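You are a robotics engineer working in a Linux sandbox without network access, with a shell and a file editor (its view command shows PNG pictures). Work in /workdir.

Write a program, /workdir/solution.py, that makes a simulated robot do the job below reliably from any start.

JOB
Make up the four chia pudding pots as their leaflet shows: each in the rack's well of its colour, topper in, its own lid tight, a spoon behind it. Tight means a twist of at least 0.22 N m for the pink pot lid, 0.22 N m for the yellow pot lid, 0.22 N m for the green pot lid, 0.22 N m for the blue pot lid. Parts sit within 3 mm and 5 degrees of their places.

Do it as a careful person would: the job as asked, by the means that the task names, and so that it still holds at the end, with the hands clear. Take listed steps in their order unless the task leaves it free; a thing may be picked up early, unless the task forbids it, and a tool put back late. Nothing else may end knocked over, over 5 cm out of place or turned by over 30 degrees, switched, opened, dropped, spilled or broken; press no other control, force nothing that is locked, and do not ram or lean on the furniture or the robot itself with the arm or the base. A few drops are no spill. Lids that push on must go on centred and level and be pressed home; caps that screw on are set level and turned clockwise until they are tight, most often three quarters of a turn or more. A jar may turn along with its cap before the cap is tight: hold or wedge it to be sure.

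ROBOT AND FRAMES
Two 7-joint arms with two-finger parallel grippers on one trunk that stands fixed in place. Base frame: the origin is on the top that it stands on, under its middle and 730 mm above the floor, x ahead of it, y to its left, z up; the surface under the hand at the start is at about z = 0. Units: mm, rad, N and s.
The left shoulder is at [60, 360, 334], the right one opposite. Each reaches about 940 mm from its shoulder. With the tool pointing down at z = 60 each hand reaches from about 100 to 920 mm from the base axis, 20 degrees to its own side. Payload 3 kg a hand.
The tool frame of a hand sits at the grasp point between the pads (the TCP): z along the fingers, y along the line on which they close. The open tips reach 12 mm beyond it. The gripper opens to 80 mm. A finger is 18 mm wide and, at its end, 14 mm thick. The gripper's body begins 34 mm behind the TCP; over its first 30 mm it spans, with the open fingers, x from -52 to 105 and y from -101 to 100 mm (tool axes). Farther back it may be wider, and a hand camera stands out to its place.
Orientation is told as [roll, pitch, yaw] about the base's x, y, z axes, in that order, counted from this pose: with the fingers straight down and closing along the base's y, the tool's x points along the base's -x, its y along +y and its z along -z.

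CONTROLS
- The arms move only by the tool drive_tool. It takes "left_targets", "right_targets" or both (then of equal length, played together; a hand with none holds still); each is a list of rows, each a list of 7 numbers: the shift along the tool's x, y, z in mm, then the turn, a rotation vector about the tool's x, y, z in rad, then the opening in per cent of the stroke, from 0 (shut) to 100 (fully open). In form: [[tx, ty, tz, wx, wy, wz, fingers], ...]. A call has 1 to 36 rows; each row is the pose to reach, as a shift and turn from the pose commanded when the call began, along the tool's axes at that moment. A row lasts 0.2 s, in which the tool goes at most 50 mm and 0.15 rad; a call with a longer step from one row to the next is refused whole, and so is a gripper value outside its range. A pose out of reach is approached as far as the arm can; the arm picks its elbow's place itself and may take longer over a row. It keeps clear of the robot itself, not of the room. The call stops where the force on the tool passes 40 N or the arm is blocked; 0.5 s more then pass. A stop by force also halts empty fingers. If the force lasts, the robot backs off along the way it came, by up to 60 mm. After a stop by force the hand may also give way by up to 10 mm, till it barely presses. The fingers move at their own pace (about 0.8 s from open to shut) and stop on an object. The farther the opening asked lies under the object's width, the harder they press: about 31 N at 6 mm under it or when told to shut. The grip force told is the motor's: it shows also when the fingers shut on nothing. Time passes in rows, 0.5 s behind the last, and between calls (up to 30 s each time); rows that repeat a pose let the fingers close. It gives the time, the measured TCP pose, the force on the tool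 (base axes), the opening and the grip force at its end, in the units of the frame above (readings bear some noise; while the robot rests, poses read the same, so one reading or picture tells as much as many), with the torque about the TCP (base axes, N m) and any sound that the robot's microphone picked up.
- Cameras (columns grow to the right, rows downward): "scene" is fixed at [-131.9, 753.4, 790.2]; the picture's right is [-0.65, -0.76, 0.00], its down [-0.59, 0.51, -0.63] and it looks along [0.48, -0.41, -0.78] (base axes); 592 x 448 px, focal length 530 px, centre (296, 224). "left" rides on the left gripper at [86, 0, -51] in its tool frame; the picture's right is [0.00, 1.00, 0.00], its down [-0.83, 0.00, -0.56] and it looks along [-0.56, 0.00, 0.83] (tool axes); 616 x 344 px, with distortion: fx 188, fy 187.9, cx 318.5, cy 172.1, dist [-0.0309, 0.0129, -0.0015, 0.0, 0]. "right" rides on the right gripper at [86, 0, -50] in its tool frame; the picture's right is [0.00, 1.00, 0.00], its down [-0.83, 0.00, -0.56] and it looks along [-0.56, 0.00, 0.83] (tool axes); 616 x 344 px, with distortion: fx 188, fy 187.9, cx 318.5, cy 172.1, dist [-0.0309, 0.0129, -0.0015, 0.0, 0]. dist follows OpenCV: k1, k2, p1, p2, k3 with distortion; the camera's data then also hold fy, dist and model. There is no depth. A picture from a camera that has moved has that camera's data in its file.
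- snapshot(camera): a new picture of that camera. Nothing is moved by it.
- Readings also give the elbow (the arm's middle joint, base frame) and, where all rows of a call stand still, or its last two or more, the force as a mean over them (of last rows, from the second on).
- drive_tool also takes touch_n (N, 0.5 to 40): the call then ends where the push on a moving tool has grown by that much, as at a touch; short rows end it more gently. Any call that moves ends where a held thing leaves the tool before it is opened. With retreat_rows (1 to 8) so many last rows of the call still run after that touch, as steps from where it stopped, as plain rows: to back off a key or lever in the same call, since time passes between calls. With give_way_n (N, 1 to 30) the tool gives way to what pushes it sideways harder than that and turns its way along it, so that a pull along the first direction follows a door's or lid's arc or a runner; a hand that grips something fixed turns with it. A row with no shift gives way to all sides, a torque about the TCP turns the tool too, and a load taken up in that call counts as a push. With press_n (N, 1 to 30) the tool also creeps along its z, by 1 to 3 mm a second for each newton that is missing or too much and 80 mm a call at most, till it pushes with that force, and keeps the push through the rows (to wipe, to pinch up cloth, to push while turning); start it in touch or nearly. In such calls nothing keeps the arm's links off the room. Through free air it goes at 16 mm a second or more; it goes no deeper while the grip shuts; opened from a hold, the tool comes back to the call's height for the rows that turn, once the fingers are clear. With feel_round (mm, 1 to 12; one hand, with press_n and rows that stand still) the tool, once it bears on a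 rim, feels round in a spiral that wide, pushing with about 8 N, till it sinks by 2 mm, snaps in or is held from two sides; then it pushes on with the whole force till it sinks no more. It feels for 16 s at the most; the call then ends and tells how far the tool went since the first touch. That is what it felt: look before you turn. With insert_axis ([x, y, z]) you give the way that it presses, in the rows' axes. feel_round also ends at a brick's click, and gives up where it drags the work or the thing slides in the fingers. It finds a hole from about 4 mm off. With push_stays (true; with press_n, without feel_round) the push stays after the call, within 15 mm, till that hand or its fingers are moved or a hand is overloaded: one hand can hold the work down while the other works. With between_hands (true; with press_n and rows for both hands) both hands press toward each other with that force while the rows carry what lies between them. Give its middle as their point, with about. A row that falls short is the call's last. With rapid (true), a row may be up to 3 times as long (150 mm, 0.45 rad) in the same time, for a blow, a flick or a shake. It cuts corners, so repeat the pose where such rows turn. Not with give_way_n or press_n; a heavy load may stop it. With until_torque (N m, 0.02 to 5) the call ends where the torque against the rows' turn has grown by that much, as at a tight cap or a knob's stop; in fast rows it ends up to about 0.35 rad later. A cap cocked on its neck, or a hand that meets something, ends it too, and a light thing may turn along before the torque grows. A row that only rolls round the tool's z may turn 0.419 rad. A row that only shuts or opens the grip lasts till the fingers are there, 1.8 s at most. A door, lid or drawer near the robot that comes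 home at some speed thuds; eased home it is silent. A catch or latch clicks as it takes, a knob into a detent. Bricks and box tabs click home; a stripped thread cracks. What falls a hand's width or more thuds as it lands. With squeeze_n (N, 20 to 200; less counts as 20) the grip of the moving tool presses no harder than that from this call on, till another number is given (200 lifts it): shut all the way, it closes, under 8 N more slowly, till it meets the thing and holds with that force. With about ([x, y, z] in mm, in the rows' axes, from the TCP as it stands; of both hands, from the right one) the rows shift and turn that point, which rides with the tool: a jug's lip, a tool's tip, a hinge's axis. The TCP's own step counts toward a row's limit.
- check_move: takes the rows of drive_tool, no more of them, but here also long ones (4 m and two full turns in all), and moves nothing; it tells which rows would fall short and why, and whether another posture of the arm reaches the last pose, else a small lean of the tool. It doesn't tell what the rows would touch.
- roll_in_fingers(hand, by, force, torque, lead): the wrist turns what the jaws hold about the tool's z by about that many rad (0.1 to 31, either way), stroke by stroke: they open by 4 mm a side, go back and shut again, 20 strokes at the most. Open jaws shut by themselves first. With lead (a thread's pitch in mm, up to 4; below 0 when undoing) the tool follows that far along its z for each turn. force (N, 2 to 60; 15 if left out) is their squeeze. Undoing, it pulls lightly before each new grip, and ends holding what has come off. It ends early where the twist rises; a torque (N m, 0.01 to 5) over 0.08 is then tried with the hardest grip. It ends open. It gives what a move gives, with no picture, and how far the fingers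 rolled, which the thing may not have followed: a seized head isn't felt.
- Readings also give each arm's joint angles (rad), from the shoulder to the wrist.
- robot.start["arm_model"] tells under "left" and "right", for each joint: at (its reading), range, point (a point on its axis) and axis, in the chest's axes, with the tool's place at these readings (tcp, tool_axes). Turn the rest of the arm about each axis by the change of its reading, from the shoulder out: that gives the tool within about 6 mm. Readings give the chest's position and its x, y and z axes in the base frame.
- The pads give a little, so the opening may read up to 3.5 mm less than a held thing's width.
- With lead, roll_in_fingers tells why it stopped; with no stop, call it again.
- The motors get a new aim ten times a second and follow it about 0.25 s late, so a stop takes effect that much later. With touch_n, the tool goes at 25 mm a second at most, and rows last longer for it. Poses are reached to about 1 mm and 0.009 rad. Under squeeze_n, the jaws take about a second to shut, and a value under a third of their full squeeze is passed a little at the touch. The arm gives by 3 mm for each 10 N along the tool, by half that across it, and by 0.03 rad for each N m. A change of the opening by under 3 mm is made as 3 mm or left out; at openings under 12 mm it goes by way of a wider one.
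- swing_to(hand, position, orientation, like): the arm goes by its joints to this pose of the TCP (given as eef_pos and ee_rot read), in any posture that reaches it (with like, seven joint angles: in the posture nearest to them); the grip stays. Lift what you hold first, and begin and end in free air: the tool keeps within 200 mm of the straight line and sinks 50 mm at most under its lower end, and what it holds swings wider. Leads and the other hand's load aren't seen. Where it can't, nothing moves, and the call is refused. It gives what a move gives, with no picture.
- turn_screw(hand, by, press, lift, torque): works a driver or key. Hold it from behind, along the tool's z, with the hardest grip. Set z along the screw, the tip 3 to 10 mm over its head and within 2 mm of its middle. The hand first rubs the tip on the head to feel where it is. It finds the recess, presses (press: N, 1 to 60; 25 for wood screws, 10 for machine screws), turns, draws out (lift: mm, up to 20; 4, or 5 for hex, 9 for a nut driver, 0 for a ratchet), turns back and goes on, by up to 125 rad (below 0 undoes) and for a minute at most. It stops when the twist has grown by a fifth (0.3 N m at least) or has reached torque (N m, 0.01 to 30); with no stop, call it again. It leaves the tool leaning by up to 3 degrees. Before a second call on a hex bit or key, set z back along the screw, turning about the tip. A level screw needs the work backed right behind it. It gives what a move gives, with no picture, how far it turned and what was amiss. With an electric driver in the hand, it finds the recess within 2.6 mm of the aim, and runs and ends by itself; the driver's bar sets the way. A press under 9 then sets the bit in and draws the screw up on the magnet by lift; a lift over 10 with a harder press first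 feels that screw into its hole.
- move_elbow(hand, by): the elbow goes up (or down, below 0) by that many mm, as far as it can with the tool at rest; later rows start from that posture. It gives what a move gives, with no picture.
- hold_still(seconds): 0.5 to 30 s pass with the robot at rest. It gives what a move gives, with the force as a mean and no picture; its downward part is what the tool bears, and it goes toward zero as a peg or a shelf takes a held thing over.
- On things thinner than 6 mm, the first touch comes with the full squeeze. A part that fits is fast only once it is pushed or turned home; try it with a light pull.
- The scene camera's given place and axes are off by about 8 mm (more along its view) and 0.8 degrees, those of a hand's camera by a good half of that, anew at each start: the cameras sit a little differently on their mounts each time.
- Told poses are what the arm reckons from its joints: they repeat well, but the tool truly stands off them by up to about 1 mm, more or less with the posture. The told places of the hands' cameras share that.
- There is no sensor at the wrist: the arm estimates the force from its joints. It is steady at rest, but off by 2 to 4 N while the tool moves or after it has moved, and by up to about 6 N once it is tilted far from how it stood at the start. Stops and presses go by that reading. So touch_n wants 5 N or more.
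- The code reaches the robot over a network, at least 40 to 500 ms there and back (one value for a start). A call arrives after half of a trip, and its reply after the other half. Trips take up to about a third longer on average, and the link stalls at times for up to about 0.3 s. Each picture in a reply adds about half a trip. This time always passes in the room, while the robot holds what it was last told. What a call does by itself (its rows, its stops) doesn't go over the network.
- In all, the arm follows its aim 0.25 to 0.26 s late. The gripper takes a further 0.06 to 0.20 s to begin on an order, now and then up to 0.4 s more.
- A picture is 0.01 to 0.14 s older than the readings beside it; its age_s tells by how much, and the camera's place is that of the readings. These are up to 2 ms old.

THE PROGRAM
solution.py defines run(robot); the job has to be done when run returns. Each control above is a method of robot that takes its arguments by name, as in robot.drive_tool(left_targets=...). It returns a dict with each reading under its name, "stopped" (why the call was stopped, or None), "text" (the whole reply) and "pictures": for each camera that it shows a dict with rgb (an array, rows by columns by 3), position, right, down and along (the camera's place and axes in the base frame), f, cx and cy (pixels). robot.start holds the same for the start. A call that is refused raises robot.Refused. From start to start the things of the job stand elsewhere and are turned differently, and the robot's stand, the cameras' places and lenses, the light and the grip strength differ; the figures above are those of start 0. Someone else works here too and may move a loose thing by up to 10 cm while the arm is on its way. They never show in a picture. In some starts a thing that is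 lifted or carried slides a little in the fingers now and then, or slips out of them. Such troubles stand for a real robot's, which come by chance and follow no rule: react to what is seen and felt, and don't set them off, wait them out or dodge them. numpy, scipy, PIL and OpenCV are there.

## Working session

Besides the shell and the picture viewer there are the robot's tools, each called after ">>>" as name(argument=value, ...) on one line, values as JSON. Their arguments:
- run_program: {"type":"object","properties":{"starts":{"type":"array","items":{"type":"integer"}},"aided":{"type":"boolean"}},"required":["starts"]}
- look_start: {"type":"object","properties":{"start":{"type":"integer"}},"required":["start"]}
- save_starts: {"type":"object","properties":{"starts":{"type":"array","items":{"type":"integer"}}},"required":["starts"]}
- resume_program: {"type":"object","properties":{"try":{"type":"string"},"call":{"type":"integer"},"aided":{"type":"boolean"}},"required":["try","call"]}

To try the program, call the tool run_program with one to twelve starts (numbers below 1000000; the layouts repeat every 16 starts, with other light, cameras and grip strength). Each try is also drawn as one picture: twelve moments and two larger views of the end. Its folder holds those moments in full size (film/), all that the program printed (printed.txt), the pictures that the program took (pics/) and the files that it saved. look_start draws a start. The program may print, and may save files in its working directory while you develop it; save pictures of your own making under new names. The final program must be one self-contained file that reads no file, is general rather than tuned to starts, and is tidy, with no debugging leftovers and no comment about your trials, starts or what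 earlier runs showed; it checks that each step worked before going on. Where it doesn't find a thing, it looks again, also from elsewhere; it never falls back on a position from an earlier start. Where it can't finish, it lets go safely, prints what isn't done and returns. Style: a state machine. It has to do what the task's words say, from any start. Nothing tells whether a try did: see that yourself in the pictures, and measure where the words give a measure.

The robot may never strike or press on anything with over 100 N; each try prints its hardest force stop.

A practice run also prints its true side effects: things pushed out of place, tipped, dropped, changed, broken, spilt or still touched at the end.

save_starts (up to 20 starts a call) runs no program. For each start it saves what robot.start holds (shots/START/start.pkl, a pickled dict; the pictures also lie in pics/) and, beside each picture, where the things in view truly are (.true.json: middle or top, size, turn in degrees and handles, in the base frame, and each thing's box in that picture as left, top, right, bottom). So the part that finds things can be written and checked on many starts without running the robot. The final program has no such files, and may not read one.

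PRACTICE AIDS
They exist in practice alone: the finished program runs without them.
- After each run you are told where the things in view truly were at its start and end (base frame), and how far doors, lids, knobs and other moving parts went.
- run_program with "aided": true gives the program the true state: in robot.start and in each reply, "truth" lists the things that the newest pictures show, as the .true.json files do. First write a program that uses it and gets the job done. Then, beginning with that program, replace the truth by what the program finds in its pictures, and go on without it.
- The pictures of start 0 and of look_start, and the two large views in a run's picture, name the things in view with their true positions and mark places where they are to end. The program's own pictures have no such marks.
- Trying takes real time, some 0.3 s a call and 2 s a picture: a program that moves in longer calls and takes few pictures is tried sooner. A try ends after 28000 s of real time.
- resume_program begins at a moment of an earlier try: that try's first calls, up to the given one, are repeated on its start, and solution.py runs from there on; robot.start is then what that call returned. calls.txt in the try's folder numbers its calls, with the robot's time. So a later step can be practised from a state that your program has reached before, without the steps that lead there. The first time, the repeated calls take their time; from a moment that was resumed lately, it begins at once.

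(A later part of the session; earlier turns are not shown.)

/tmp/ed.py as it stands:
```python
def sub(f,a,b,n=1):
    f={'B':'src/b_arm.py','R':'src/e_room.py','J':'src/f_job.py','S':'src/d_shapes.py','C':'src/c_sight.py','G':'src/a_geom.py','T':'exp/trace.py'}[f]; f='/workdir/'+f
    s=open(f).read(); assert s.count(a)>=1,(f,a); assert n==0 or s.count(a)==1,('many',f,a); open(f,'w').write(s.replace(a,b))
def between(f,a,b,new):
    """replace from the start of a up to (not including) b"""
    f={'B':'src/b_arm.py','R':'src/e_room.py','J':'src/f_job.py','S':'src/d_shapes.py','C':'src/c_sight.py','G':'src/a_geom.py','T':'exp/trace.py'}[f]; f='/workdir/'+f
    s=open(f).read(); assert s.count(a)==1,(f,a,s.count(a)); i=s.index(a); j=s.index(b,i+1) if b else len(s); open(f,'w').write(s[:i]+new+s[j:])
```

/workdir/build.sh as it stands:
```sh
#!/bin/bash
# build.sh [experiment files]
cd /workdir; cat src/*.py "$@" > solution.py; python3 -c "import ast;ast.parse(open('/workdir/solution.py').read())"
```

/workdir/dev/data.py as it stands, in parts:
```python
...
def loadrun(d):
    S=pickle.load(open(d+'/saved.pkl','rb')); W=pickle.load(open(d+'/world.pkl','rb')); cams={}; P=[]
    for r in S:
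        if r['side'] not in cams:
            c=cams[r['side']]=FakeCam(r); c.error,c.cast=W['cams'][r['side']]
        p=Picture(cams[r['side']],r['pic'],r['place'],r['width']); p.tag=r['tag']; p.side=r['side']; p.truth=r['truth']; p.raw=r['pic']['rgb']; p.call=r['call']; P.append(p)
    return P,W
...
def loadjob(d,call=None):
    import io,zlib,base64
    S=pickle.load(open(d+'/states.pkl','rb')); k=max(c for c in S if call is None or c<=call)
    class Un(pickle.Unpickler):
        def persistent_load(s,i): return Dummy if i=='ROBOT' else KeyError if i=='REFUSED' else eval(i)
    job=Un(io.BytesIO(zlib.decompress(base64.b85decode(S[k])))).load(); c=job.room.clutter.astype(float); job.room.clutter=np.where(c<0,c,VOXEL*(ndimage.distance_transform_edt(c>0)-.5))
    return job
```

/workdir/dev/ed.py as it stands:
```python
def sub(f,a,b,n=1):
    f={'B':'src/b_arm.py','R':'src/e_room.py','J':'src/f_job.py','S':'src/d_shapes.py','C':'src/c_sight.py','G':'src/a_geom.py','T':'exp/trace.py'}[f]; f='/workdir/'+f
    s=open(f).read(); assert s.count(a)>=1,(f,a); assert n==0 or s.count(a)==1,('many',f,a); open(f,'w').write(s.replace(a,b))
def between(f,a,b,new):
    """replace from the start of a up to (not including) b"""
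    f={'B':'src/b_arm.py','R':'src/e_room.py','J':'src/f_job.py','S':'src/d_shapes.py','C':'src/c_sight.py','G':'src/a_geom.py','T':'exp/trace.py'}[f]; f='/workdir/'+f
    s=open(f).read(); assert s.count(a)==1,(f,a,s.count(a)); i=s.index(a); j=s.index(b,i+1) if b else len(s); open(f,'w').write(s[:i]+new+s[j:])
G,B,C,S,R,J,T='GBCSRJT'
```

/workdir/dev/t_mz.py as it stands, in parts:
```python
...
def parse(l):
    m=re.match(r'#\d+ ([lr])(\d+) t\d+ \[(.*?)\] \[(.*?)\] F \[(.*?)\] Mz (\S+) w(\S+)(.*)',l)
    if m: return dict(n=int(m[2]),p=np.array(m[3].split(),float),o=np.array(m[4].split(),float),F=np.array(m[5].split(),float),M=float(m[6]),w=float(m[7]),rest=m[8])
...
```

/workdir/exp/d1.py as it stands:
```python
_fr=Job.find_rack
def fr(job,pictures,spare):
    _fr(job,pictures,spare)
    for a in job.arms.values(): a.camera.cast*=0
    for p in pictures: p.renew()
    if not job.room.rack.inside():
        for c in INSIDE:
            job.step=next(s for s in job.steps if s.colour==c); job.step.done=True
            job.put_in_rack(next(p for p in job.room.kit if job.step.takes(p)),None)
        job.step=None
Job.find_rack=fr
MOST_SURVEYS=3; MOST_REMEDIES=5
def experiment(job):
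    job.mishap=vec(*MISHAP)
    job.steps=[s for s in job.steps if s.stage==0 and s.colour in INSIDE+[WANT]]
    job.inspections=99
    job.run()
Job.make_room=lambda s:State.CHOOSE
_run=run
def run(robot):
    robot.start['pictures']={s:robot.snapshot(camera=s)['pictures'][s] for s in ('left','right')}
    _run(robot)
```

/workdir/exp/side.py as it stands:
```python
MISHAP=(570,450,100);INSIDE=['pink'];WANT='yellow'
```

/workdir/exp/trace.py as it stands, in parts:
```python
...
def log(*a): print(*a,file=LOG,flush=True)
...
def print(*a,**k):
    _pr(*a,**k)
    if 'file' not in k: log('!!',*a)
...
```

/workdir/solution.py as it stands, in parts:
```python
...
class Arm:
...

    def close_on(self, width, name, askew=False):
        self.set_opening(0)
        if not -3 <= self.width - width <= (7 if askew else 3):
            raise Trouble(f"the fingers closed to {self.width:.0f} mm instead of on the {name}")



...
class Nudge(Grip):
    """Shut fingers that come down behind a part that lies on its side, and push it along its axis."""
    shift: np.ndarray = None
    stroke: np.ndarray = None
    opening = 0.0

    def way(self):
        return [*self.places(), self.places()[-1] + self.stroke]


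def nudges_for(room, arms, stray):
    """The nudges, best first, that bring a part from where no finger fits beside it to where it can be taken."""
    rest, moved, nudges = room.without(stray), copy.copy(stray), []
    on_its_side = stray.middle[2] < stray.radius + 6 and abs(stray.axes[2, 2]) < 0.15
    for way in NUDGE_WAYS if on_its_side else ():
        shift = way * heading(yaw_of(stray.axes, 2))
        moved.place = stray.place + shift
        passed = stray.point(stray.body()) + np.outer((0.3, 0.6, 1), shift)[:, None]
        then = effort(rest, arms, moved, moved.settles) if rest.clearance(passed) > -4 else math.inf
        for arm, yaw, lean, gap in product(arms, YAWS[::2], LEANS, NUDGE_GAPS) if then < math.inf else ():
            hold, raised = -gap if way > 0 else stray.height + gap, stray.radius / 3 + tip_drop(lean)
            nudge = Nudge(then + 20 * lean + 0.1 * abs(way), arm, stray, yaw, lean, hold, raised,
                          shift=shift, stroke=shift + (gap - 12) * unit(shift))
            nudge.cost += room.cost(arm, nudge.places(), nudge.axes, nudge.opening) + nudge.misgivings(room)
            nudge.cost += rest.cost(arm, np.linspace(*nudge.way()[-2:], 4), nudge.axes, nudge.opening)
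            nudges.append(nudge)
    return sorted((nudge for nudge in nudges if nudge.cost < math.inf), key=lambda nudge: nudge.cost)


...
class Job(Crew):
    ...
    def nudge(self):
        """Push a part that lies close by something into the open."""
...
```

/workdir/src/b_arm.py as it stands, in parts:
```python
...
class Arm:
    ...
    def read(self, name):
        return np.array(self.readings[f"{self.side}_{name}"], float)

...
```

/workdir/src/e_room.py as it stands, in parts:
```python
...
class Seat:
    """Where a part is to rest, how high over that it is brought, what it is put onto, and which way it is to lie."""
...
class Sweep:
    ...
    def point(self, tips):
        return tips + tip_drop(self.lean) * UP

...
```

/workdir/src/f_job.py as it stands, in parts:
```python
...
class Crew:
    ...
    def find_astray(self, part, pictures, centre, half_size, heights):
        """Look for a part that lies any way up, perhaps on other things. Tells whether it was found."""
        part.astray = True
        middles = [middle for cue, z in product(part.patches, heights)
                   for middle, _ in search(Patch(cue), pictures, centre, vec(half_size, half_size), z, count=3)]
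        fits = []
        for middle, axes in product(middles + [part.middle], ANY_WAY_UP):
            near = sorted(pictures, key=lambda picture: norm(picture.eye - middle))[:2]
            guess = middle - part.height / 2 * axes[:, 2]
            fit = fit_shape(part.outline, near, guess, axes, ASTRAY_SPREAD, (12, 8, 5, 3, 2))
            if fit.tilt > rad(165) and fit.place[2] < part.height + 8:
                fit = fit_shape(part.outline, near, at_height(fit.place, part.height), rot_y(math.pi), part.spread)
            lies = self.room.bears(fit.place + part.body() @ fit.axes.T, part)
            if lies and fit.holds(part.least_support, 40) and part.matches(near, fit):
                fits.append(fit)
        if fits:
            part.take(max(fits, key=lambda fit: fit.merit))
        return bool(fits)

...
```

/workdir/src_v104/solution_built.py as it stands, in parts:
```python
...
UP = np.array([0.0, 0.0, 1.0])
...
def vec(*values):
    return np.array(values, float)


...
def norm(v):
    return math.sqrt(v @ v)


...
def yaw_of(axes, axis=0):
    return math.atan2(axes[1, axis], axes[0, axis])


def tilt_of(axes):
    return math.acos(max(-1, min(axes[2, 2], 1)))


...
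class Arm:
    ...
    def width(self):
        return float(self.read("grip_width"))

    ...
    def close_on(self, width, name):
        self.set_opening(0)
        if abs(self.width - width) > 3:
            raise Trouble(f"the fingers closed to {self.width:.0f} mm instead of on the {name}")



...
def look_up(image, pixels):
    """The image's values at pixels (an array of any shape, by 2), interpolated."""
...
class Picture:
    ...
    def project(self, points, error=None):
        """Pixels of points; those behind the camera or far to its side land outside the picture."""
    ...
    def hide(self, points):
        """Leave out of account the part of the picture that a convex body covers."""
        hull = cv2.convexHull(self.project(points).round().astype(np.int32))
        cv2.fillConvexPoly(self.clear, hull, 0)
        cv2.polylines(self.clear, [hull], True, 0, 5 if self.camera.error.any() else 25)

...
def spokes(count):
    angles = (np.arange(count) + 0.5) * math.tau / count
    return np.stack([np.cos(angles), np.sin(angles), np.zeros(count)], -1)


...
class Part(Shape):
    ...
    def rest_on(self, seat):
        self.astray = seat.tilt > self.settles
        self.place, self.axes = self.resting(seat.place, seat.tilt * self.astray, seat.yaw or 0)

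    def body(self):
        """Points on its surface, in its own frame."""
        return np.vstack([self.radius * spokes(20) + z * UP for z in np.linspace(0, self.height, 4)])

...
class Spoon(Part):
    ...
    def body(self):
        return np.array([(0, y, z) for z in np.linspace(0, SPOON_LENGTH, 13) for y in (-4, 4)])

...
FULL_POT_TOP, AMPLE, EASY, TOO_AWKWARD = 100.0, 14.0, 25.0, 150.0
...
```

View /workdir/v/a.png

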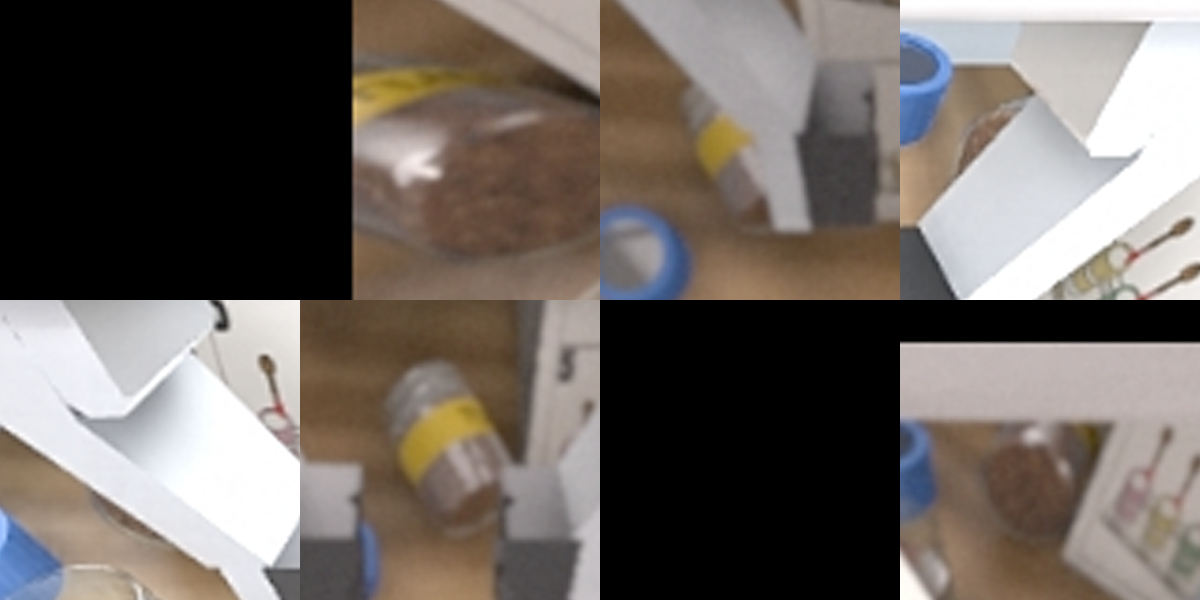

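```bash
cd /workdir; sed -n 57,135p src/c_sight.py; grep -n "def holds" -B8 -A8 src/c_sight.py
```

```text
        """Pixels of points; those behind the camera or far to its side land outside the picture."""
        error = self.camera.error if error is None else error
        local = (points - self.told_place - self.told_axes @ error[:3]) @ (self.told_axes @ rot_vec(error[3:]))
        depth = np.maximum(local[..., 2], np.hypot(local[..., 0], local[..., 1]) / 2.6 + 1e-6)
        x, y = local[..., 0] / depth, local[..., 1] / depth
        k1, k2, p1, p2, k3 = self.distortion
        r2 = x * x + y * y
        gain = 1 + r2 * (k1 + r2 * (k2 + r2 * k3))
        return self.centre + self.focal * np.stack([x * gain + 2 * p1 * x * y + p2 * (r2 + 2 * x * x),
                                                    y * gain + p1 * (r2 + 2 * y * y) + 2 * p2 * x * y], -1)

    def hide(self, points):
        """Leave out of account the part of the picture that a convex body covers."""
        hull = cv2.convexHull(self.project(points).round().astype(np.int32))
        cv2.fillConvexPoly(self.clear, hull, 0)
        cv2.polylines(self.clear, [hull], True, 0, 5 if self.camera.error.any() else 25)

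    def renew(self):
        """Begin afresh with the camera as it is now known, leaving out only the hand."""
        self.shades = {}
        self.clear = np.zeros(self.rgb.shape[:2], np.float32)
        self.clear[3:-24, 3:-3] = 1
        for side in (-1, 1):
            for joint in FINGER_PARTS:
                corners = np.array([(x, side * (self.opening / 2 + y), z) for x in (-12, 12) for y, z in joint])
                self.hide(self.tool_place + corners @ self.tool_axes.T)

    def sample(self, image, points):
        """An image's values at those of some points that are in view."""
        pixels = self.project(points)
        return look_up(image, pixels)[look_up(self.clear, pixels) > 0.9]

    def chroma(self):
        if "chroma" not in self.shades:
            logs = np.log(self.rgb + 4)
            self.shades["chroma"] = logs[..., [0, 2]] - logs[..., [1]] - self.camera.cast.astype(np.float32)
        return self.shades["chroma"]

    def shade(self, name):
        """A map, from 0 to 1, of how well each pixel shows a colour."""
        if name not in self.shades:
            red, blue = np.moveaxis(self.chroma(), -1, 0)
            strength = np.hypot(red, blue)
            if name == "grey":
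                shade = 1 - ramp(strength, 0.2, 0.2)
            elif name == "slate":
                shade = ramp(blue - red, -0.05, 0.4) * ramp(-strength, -0.45, 0.2)
            elif name == "light":
                shade = np.log(self.rgb.min(-1) + 4) / math.log(260)
            else:
                low, high, least = HUES[name]
                hue = np.degrees(np.arctan2(blue, red))
                shade = ramp(hue, low, 6) * ramp(-hue, -high, 6) * ramp(strength, least, 0.12)
            self.shades[name] = shade.astype(np.float32)
        return self.shades[name]

    def edges_near(self, pixels, normals, cue, reach):
        """Along each normal, the way to the edge at which the cue ends, and whether there is one."""
        step, side = 0.5, 4
        ways = np.arange(-reach - step * side, reach + step * (side + 0.5), step)
        probes = pixels[:, None] + normals[:, None] * ways[None, :, None]
        colours = look_up(self.rgb, probes)
        inner, here, outer = slice(None, -2 * side), slice(side, -side), slice(2 * side, None)
        if cue == "white":
            level = colours.min(-1)
            slope = np.maximum(-np.gradient(level, step, axis=1), 0)[:, here]
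            gate = ramp(slope / (level.max(1, keepdims=True) + 10), 0.04, 0.04)
            gate *= look_up(self.shade("grey"), probes)[:, 2:-2 * side + 2] * 0.7 + 0.3
        elif cue == "ridge":
            level = colours.min(-1)
            slope = np.maximum(level[:, here] - (level[:, inner] + level[:, outer]) / 2, 0)
            rise = level[:, here] - np.maximum(level[:, inner], level[:, outer])
            gate = ramp(rise / (level[:, here] + 10), 0.02, 0.08)
            gate *= look_up(self.shade("grey"), probes)[:, here] * 0.7 + 0.3
        else:
            slope = np.linalg.norm(np.gradient(colours, step, axis=1), axis=-1)[:, here]
            if cue == "any":
                gate = ramp(slope / (colours.max((1, 2))[:, None] + 10), 0.05, 0.05)
            else:
170-    count: int
171-    sought: int
172-    camera_error: np.ndarray
173-
174-    @property
175-    def support(self):
176-        return self.count / max(self.sought, 1)
177-
178:    def holds(self, support, count=20):
179-        return self.support >= support and self.count >= count
180-
181-    @property
182-    def merit(self):
183-        return self.support * self.count ** 0.25
184-
185-    @property
186-    def tilt(self):
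```

```bash
cd /workdir; cat > /tmp/e.py <<'EOF'
exec(open('/workdir/dev/ed.py').read())
sub(C,'''    def sample(self, image, points):''','''    def shows(self, point):
        """How well the room round a point is seen: near, and neither hidden nor beyond the picture's edge."""
        return look_up(self.clear, self.project(point + 25 * spokes(12))).mean() / norm(self.eye - point)

    def sample(self, image, points):''')
sub(J,'''near = sorted(pictures, key=lambda picture: norm(picture.eye - middle))[:2]''','''near = sorted(pictures, key=lambda picture: -picture.shows(middle))[:2]''')
EOF
python3 /tmp/e.py; cat > dev/t_1144.py <<'EOF'
exec(open('/workdir/dev/data.py').read())
np.set_printoptions(precision=1, suppress=True)
d='runs/112_start1144'; P,W=loadrun(d); job=loadjob(d,100)
pot=next(p for p in job.room.kit if p.name=='yellow pot')
calls=[p.call for p in P]; print(calls)
import re
marks=[]; last=0
for l in open(d+'/log.txt'):
    m=re.match(r'#(\d+)',l)
    if m: last=int(m[1])
    if l.startswith('== look_round'): a=last
    if 'find_astray' in l: marks.append((a,last))
for a,b in marks:
    pics=[p for p in P if a<p.call<=b]
    for p in pics:
        for part in job.room.parts: p.hide(part.point(part.body()))
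    pot.rest_on(Seat(0*UP))
    print(a,b,job.find_astray(pot,pics,vec(570,450,100),350,(25,60,95)),pot.middle,np.degrees([tilt_of(pot.axes),yaw_of(pot.axes,2)]))
EOF
python3 dev/t_1144.py
```

```text
[8, 12, 19, 23, 27, 31, 35, 43, 47, 51, 58, 61, 67, 70, 76, 80, 84, 87, 94, 97, 100, 103, 110, 114, 120, 124, 129, 133, 139, 143, 146, 149, 155, 158, 164, 167, 172]
0 70 True [578.6 504.7  26.9] [89.5 28.9]
80 114 True [579.5 503.9  28.1] [89.3 26.5]
124 158 True [579.1 505.1  26.9] [87.7 27.4]
```

```bash
cd /workdir; sed -i 's/^MOST_SURVEYS=3; MOST_REMEDIES=5/MOST_SURVEYS=4/' exp/d1.py; ./build.sh exp/trace.py exp/side.py exp/d1.py
```

```text
(no output)
```

>>> resume_program(try="088_start1144", call=174)

```text
start 1144: the program ran to its end; ended at 1120 s after 289 calls; force stops 0; side effects: none; picture: runs/113_start1144/film.png
truly, at the start (base frame, mm): white pot rack middle [323.0, 250.0, 20.0], turned -90.0 degrees; pink pudding pot middle [333.0, -55.0, 39.0], turned -93.0 degrees; strawberry topper middle [139.0, -22.0, 13.0], turned -114.0 degrees; bamboo spoon middle [464.0, 313.0, 20.0], turned 89.0 degrees; yellow pudding pot middle [499.0, 389.0, 39.0], turned -93.0 degrees; granola topper middle [210.0, 349.0, 13.0], turned -27.0 degrees; bamboo spoon middle [464.0, 267.0, 20.0], turned 89.0 degrees; green pudding pot middle [428.0, 444.0, 39.0], turned -93.0 degrees; strawberry topper middle [343.0, 480.0, 13.0], turned -103.0 degrees; bamboo spoon middle [463.0, 221.0, 20.0], turned 89.0 degrees; blue pudding pot middle [453.0, 59.0, 39.0], turned -117.0 degrees; granola topper middle [365.0, 27.0, 13.0], turned -86.0 degrees; bamboo spoon middle [462.0, 175.0, 20.0], turned 89.0 degrees; yellow pot lid middle [195.0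, 131.0, 14.0], turned -103.0 degrees; green pot lid middle [548.0, -56.0, 14.0], turned -83.0 degrees; blue pot lid middle [520.0, 567.0, 14.0], turned -63.0 degrees
truly, at the end (base frame, mm): white pot rack middle [322.0, 250.0, 20.0], turned -90.0 degrees; pink pudding pot middle [307.0, 379.0, 45.0], turned -163.0 degrees; strawberry topper middle [139.0, -22.0, 13.0], turned -114.0 degrees; bamboo spoon middle [464.0, 313.0, 20.0], turned 89.0 degrees; yellow pudding pot middle [307.0, 293.0, 45.0], turned 85.0 degrees; granola topper middle [239.0, 0.0, 13.0], turned 63.0 degrees; bamboo spoon middle [464.0, 267.0, 20.0], turned 89.0 degrees; green pudding pot middle [419.0, 440.0, 39.0], turned -90.0 degrees; strawberry topper middle [343.0, 480.0, 13.0], turned -103.0 degrees; bamboo spoon middle [463.0, 221.0, 20.0], turned 89.0 degrees; blue pudding pot middle [453.0, 59.0, 39.0], turned -117.0 degrees; granola topper middle [365.0, 27.0, 13.0], turned -86.0 degrees; bamboo spoon middle [462.0, 175.0, 20.0], turned 89.0 degrees; pink pot lid middle [99.0, 513.0, 14.0], turned 67.0 degrees; yellow pot lid middle [195.0, 131.0, 14.0], turned -103.0 degrees; green pot lid middle [548.0, -56.0, 14.0], turned -83.0 degrees
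Looking round: the fingers met something beside the yellow pot
Looking round: the fingers met something beside the yellow pot
All four pots are made up.
```

```bash
cd /workdir; d=$(ls -d runs/* | tail -1); grep -n "^==\|find_astray\|approach\|!!" $d/log.txt | cut -c1-170 | head -60
```

```text
1:== look_round 
90:   find_astray True [('yellow pot', array([579.3, 504.7,  27.3]), 89, 28)]
91:== stand_up 
100:   find_astray True [('yellow pot', array([579.9, 504.9,  27. ]), 89, 30)]
105:   approach left yellow pot [546.2 485.3  26.6] cost 89 yaw 30 lean 0 hold 60.0+0 tilt 90
113:!! Looking round: the fingers met something beside the yellow pot
114:== release 
117:== check 
118:== look_round 
201:   find_astray True [('yellow pot', array([580.3, 504.3,  24.4]), 90, 28)]
202:== stand_up 
211:   find_astray True [('yellow pot', array([580.3, 504.9,  26.8]), 88, 29)]
216:   approach left yellow pot [546.4 485.7  25.5] cost 119 yaw 29 lean 0 hold 39.0+0 tilt 90
224:!! Looking round: the fingers met something beside the yellow pot
225:== release 
228:== check 
229:== look_round 
318:   find_astray True [('yellow pot', array([578.2, 504.4,  28.5]), 90, 27)]
319:== stand_up 
328:   find_astray True [('yellow pot', array([579.9, 504.5,  26.8]), 89, 29)]
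335:   approach_for True left cost 313 yaw 160 lean 40 shift [-87.1 -49.1  -0. ]
336:== nudge 
344:== stand_up 
353:   find_astray True [('yellow pot', array([487.7, 451.9,  25.5]), 89, 27)]
356:   approach left yellow pot [453. 434.  25.] cost 72 yaw 207 lean -12 hold 60.0+0 tilt -10
364:== lay_down 
383:== stand_up 
385:== fetch yellow pot in its well
388:   approach left yellow pot [90.  89.8  0. ] cost 17 yaw 350 lean 40 hold None+0 tilt 0
396:== insert yellow pot in its well
416:== check yellow pot in its well
432:== finish yellow pot in its well
433:!! All four pots are made up.
```

```bash
cd /workdir; cat > /tmp/e.py <<'EOF'
exec(open('/workdir/dev/ed.py').read())
sub(R,'if nudge.cost < math.inf), key=lambda nudge: nudge.cost)','if nudge.cost < 3 * TOO_AWKWARD), key=lambda nudge: nudge.cost)')
sub(R,'''    """Shut fingers that come down behind a part that lies on its side, and push it along its axis."""''','''    """Shut fingers that come down behind a lying part. Their stroke shifts it along its axis."""''')
sub(B,'''    def close_on(self, width, name, askew=False):
''','''    def close_on(self, width, name, askew=False):
        """Shut the fingers on a thing of known width. One that may lie askew between them may read wider."""
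''')
EOF
python3 /tmp/e.py; ./build.sh; awk 'length>120' solution.py | wc -l; python3 - <<'EOF'
import ast,re,collections
s=open('/workdir/solution.py').read(); t=ast.parse(s)
names=set()
for n in ast.walk(t):
    if isinstance(n,(ast.FunctionDef,ast.ClassDef)): names.add(n.name)
    if isinstance(n,ast.Name) and isinstance(n.ctx,ast.Store): names.add(n.id)
    if isinstance(n,ast.alias): names.add((n.asname or n.name).split('.')[-1])
    if isinstance(n,ast.Attribute) and isinstance(n.ctx,ast.Store): names.add(n.attr)
print('once:',[n for n in names if len(re.findall(r'\b'+n+r'\b',s))<2], len(s.splitlines()))
print(re.findall(r'.*(?:open\(|truth|pickle|start \d|trial|debug).*',s))
EOF
(cd /tmp; python3 -c "import runpy; runpy.run_path('/workdir/solution.py')" && echo loads); rm -rf src_v114; cp -r src src_v114; md5sum solution.py; diff <(cat src_v104/*_*.py | grep -v '^$' | head -0) /dev/null; diff src_v104/solution_built.py solution.py | grep -c '^[<>]'
```

```text
0
once: [] 2358
[]
loads
b9ed212ccb8deaa828cd929ab474bcfd  solution.py
85
```

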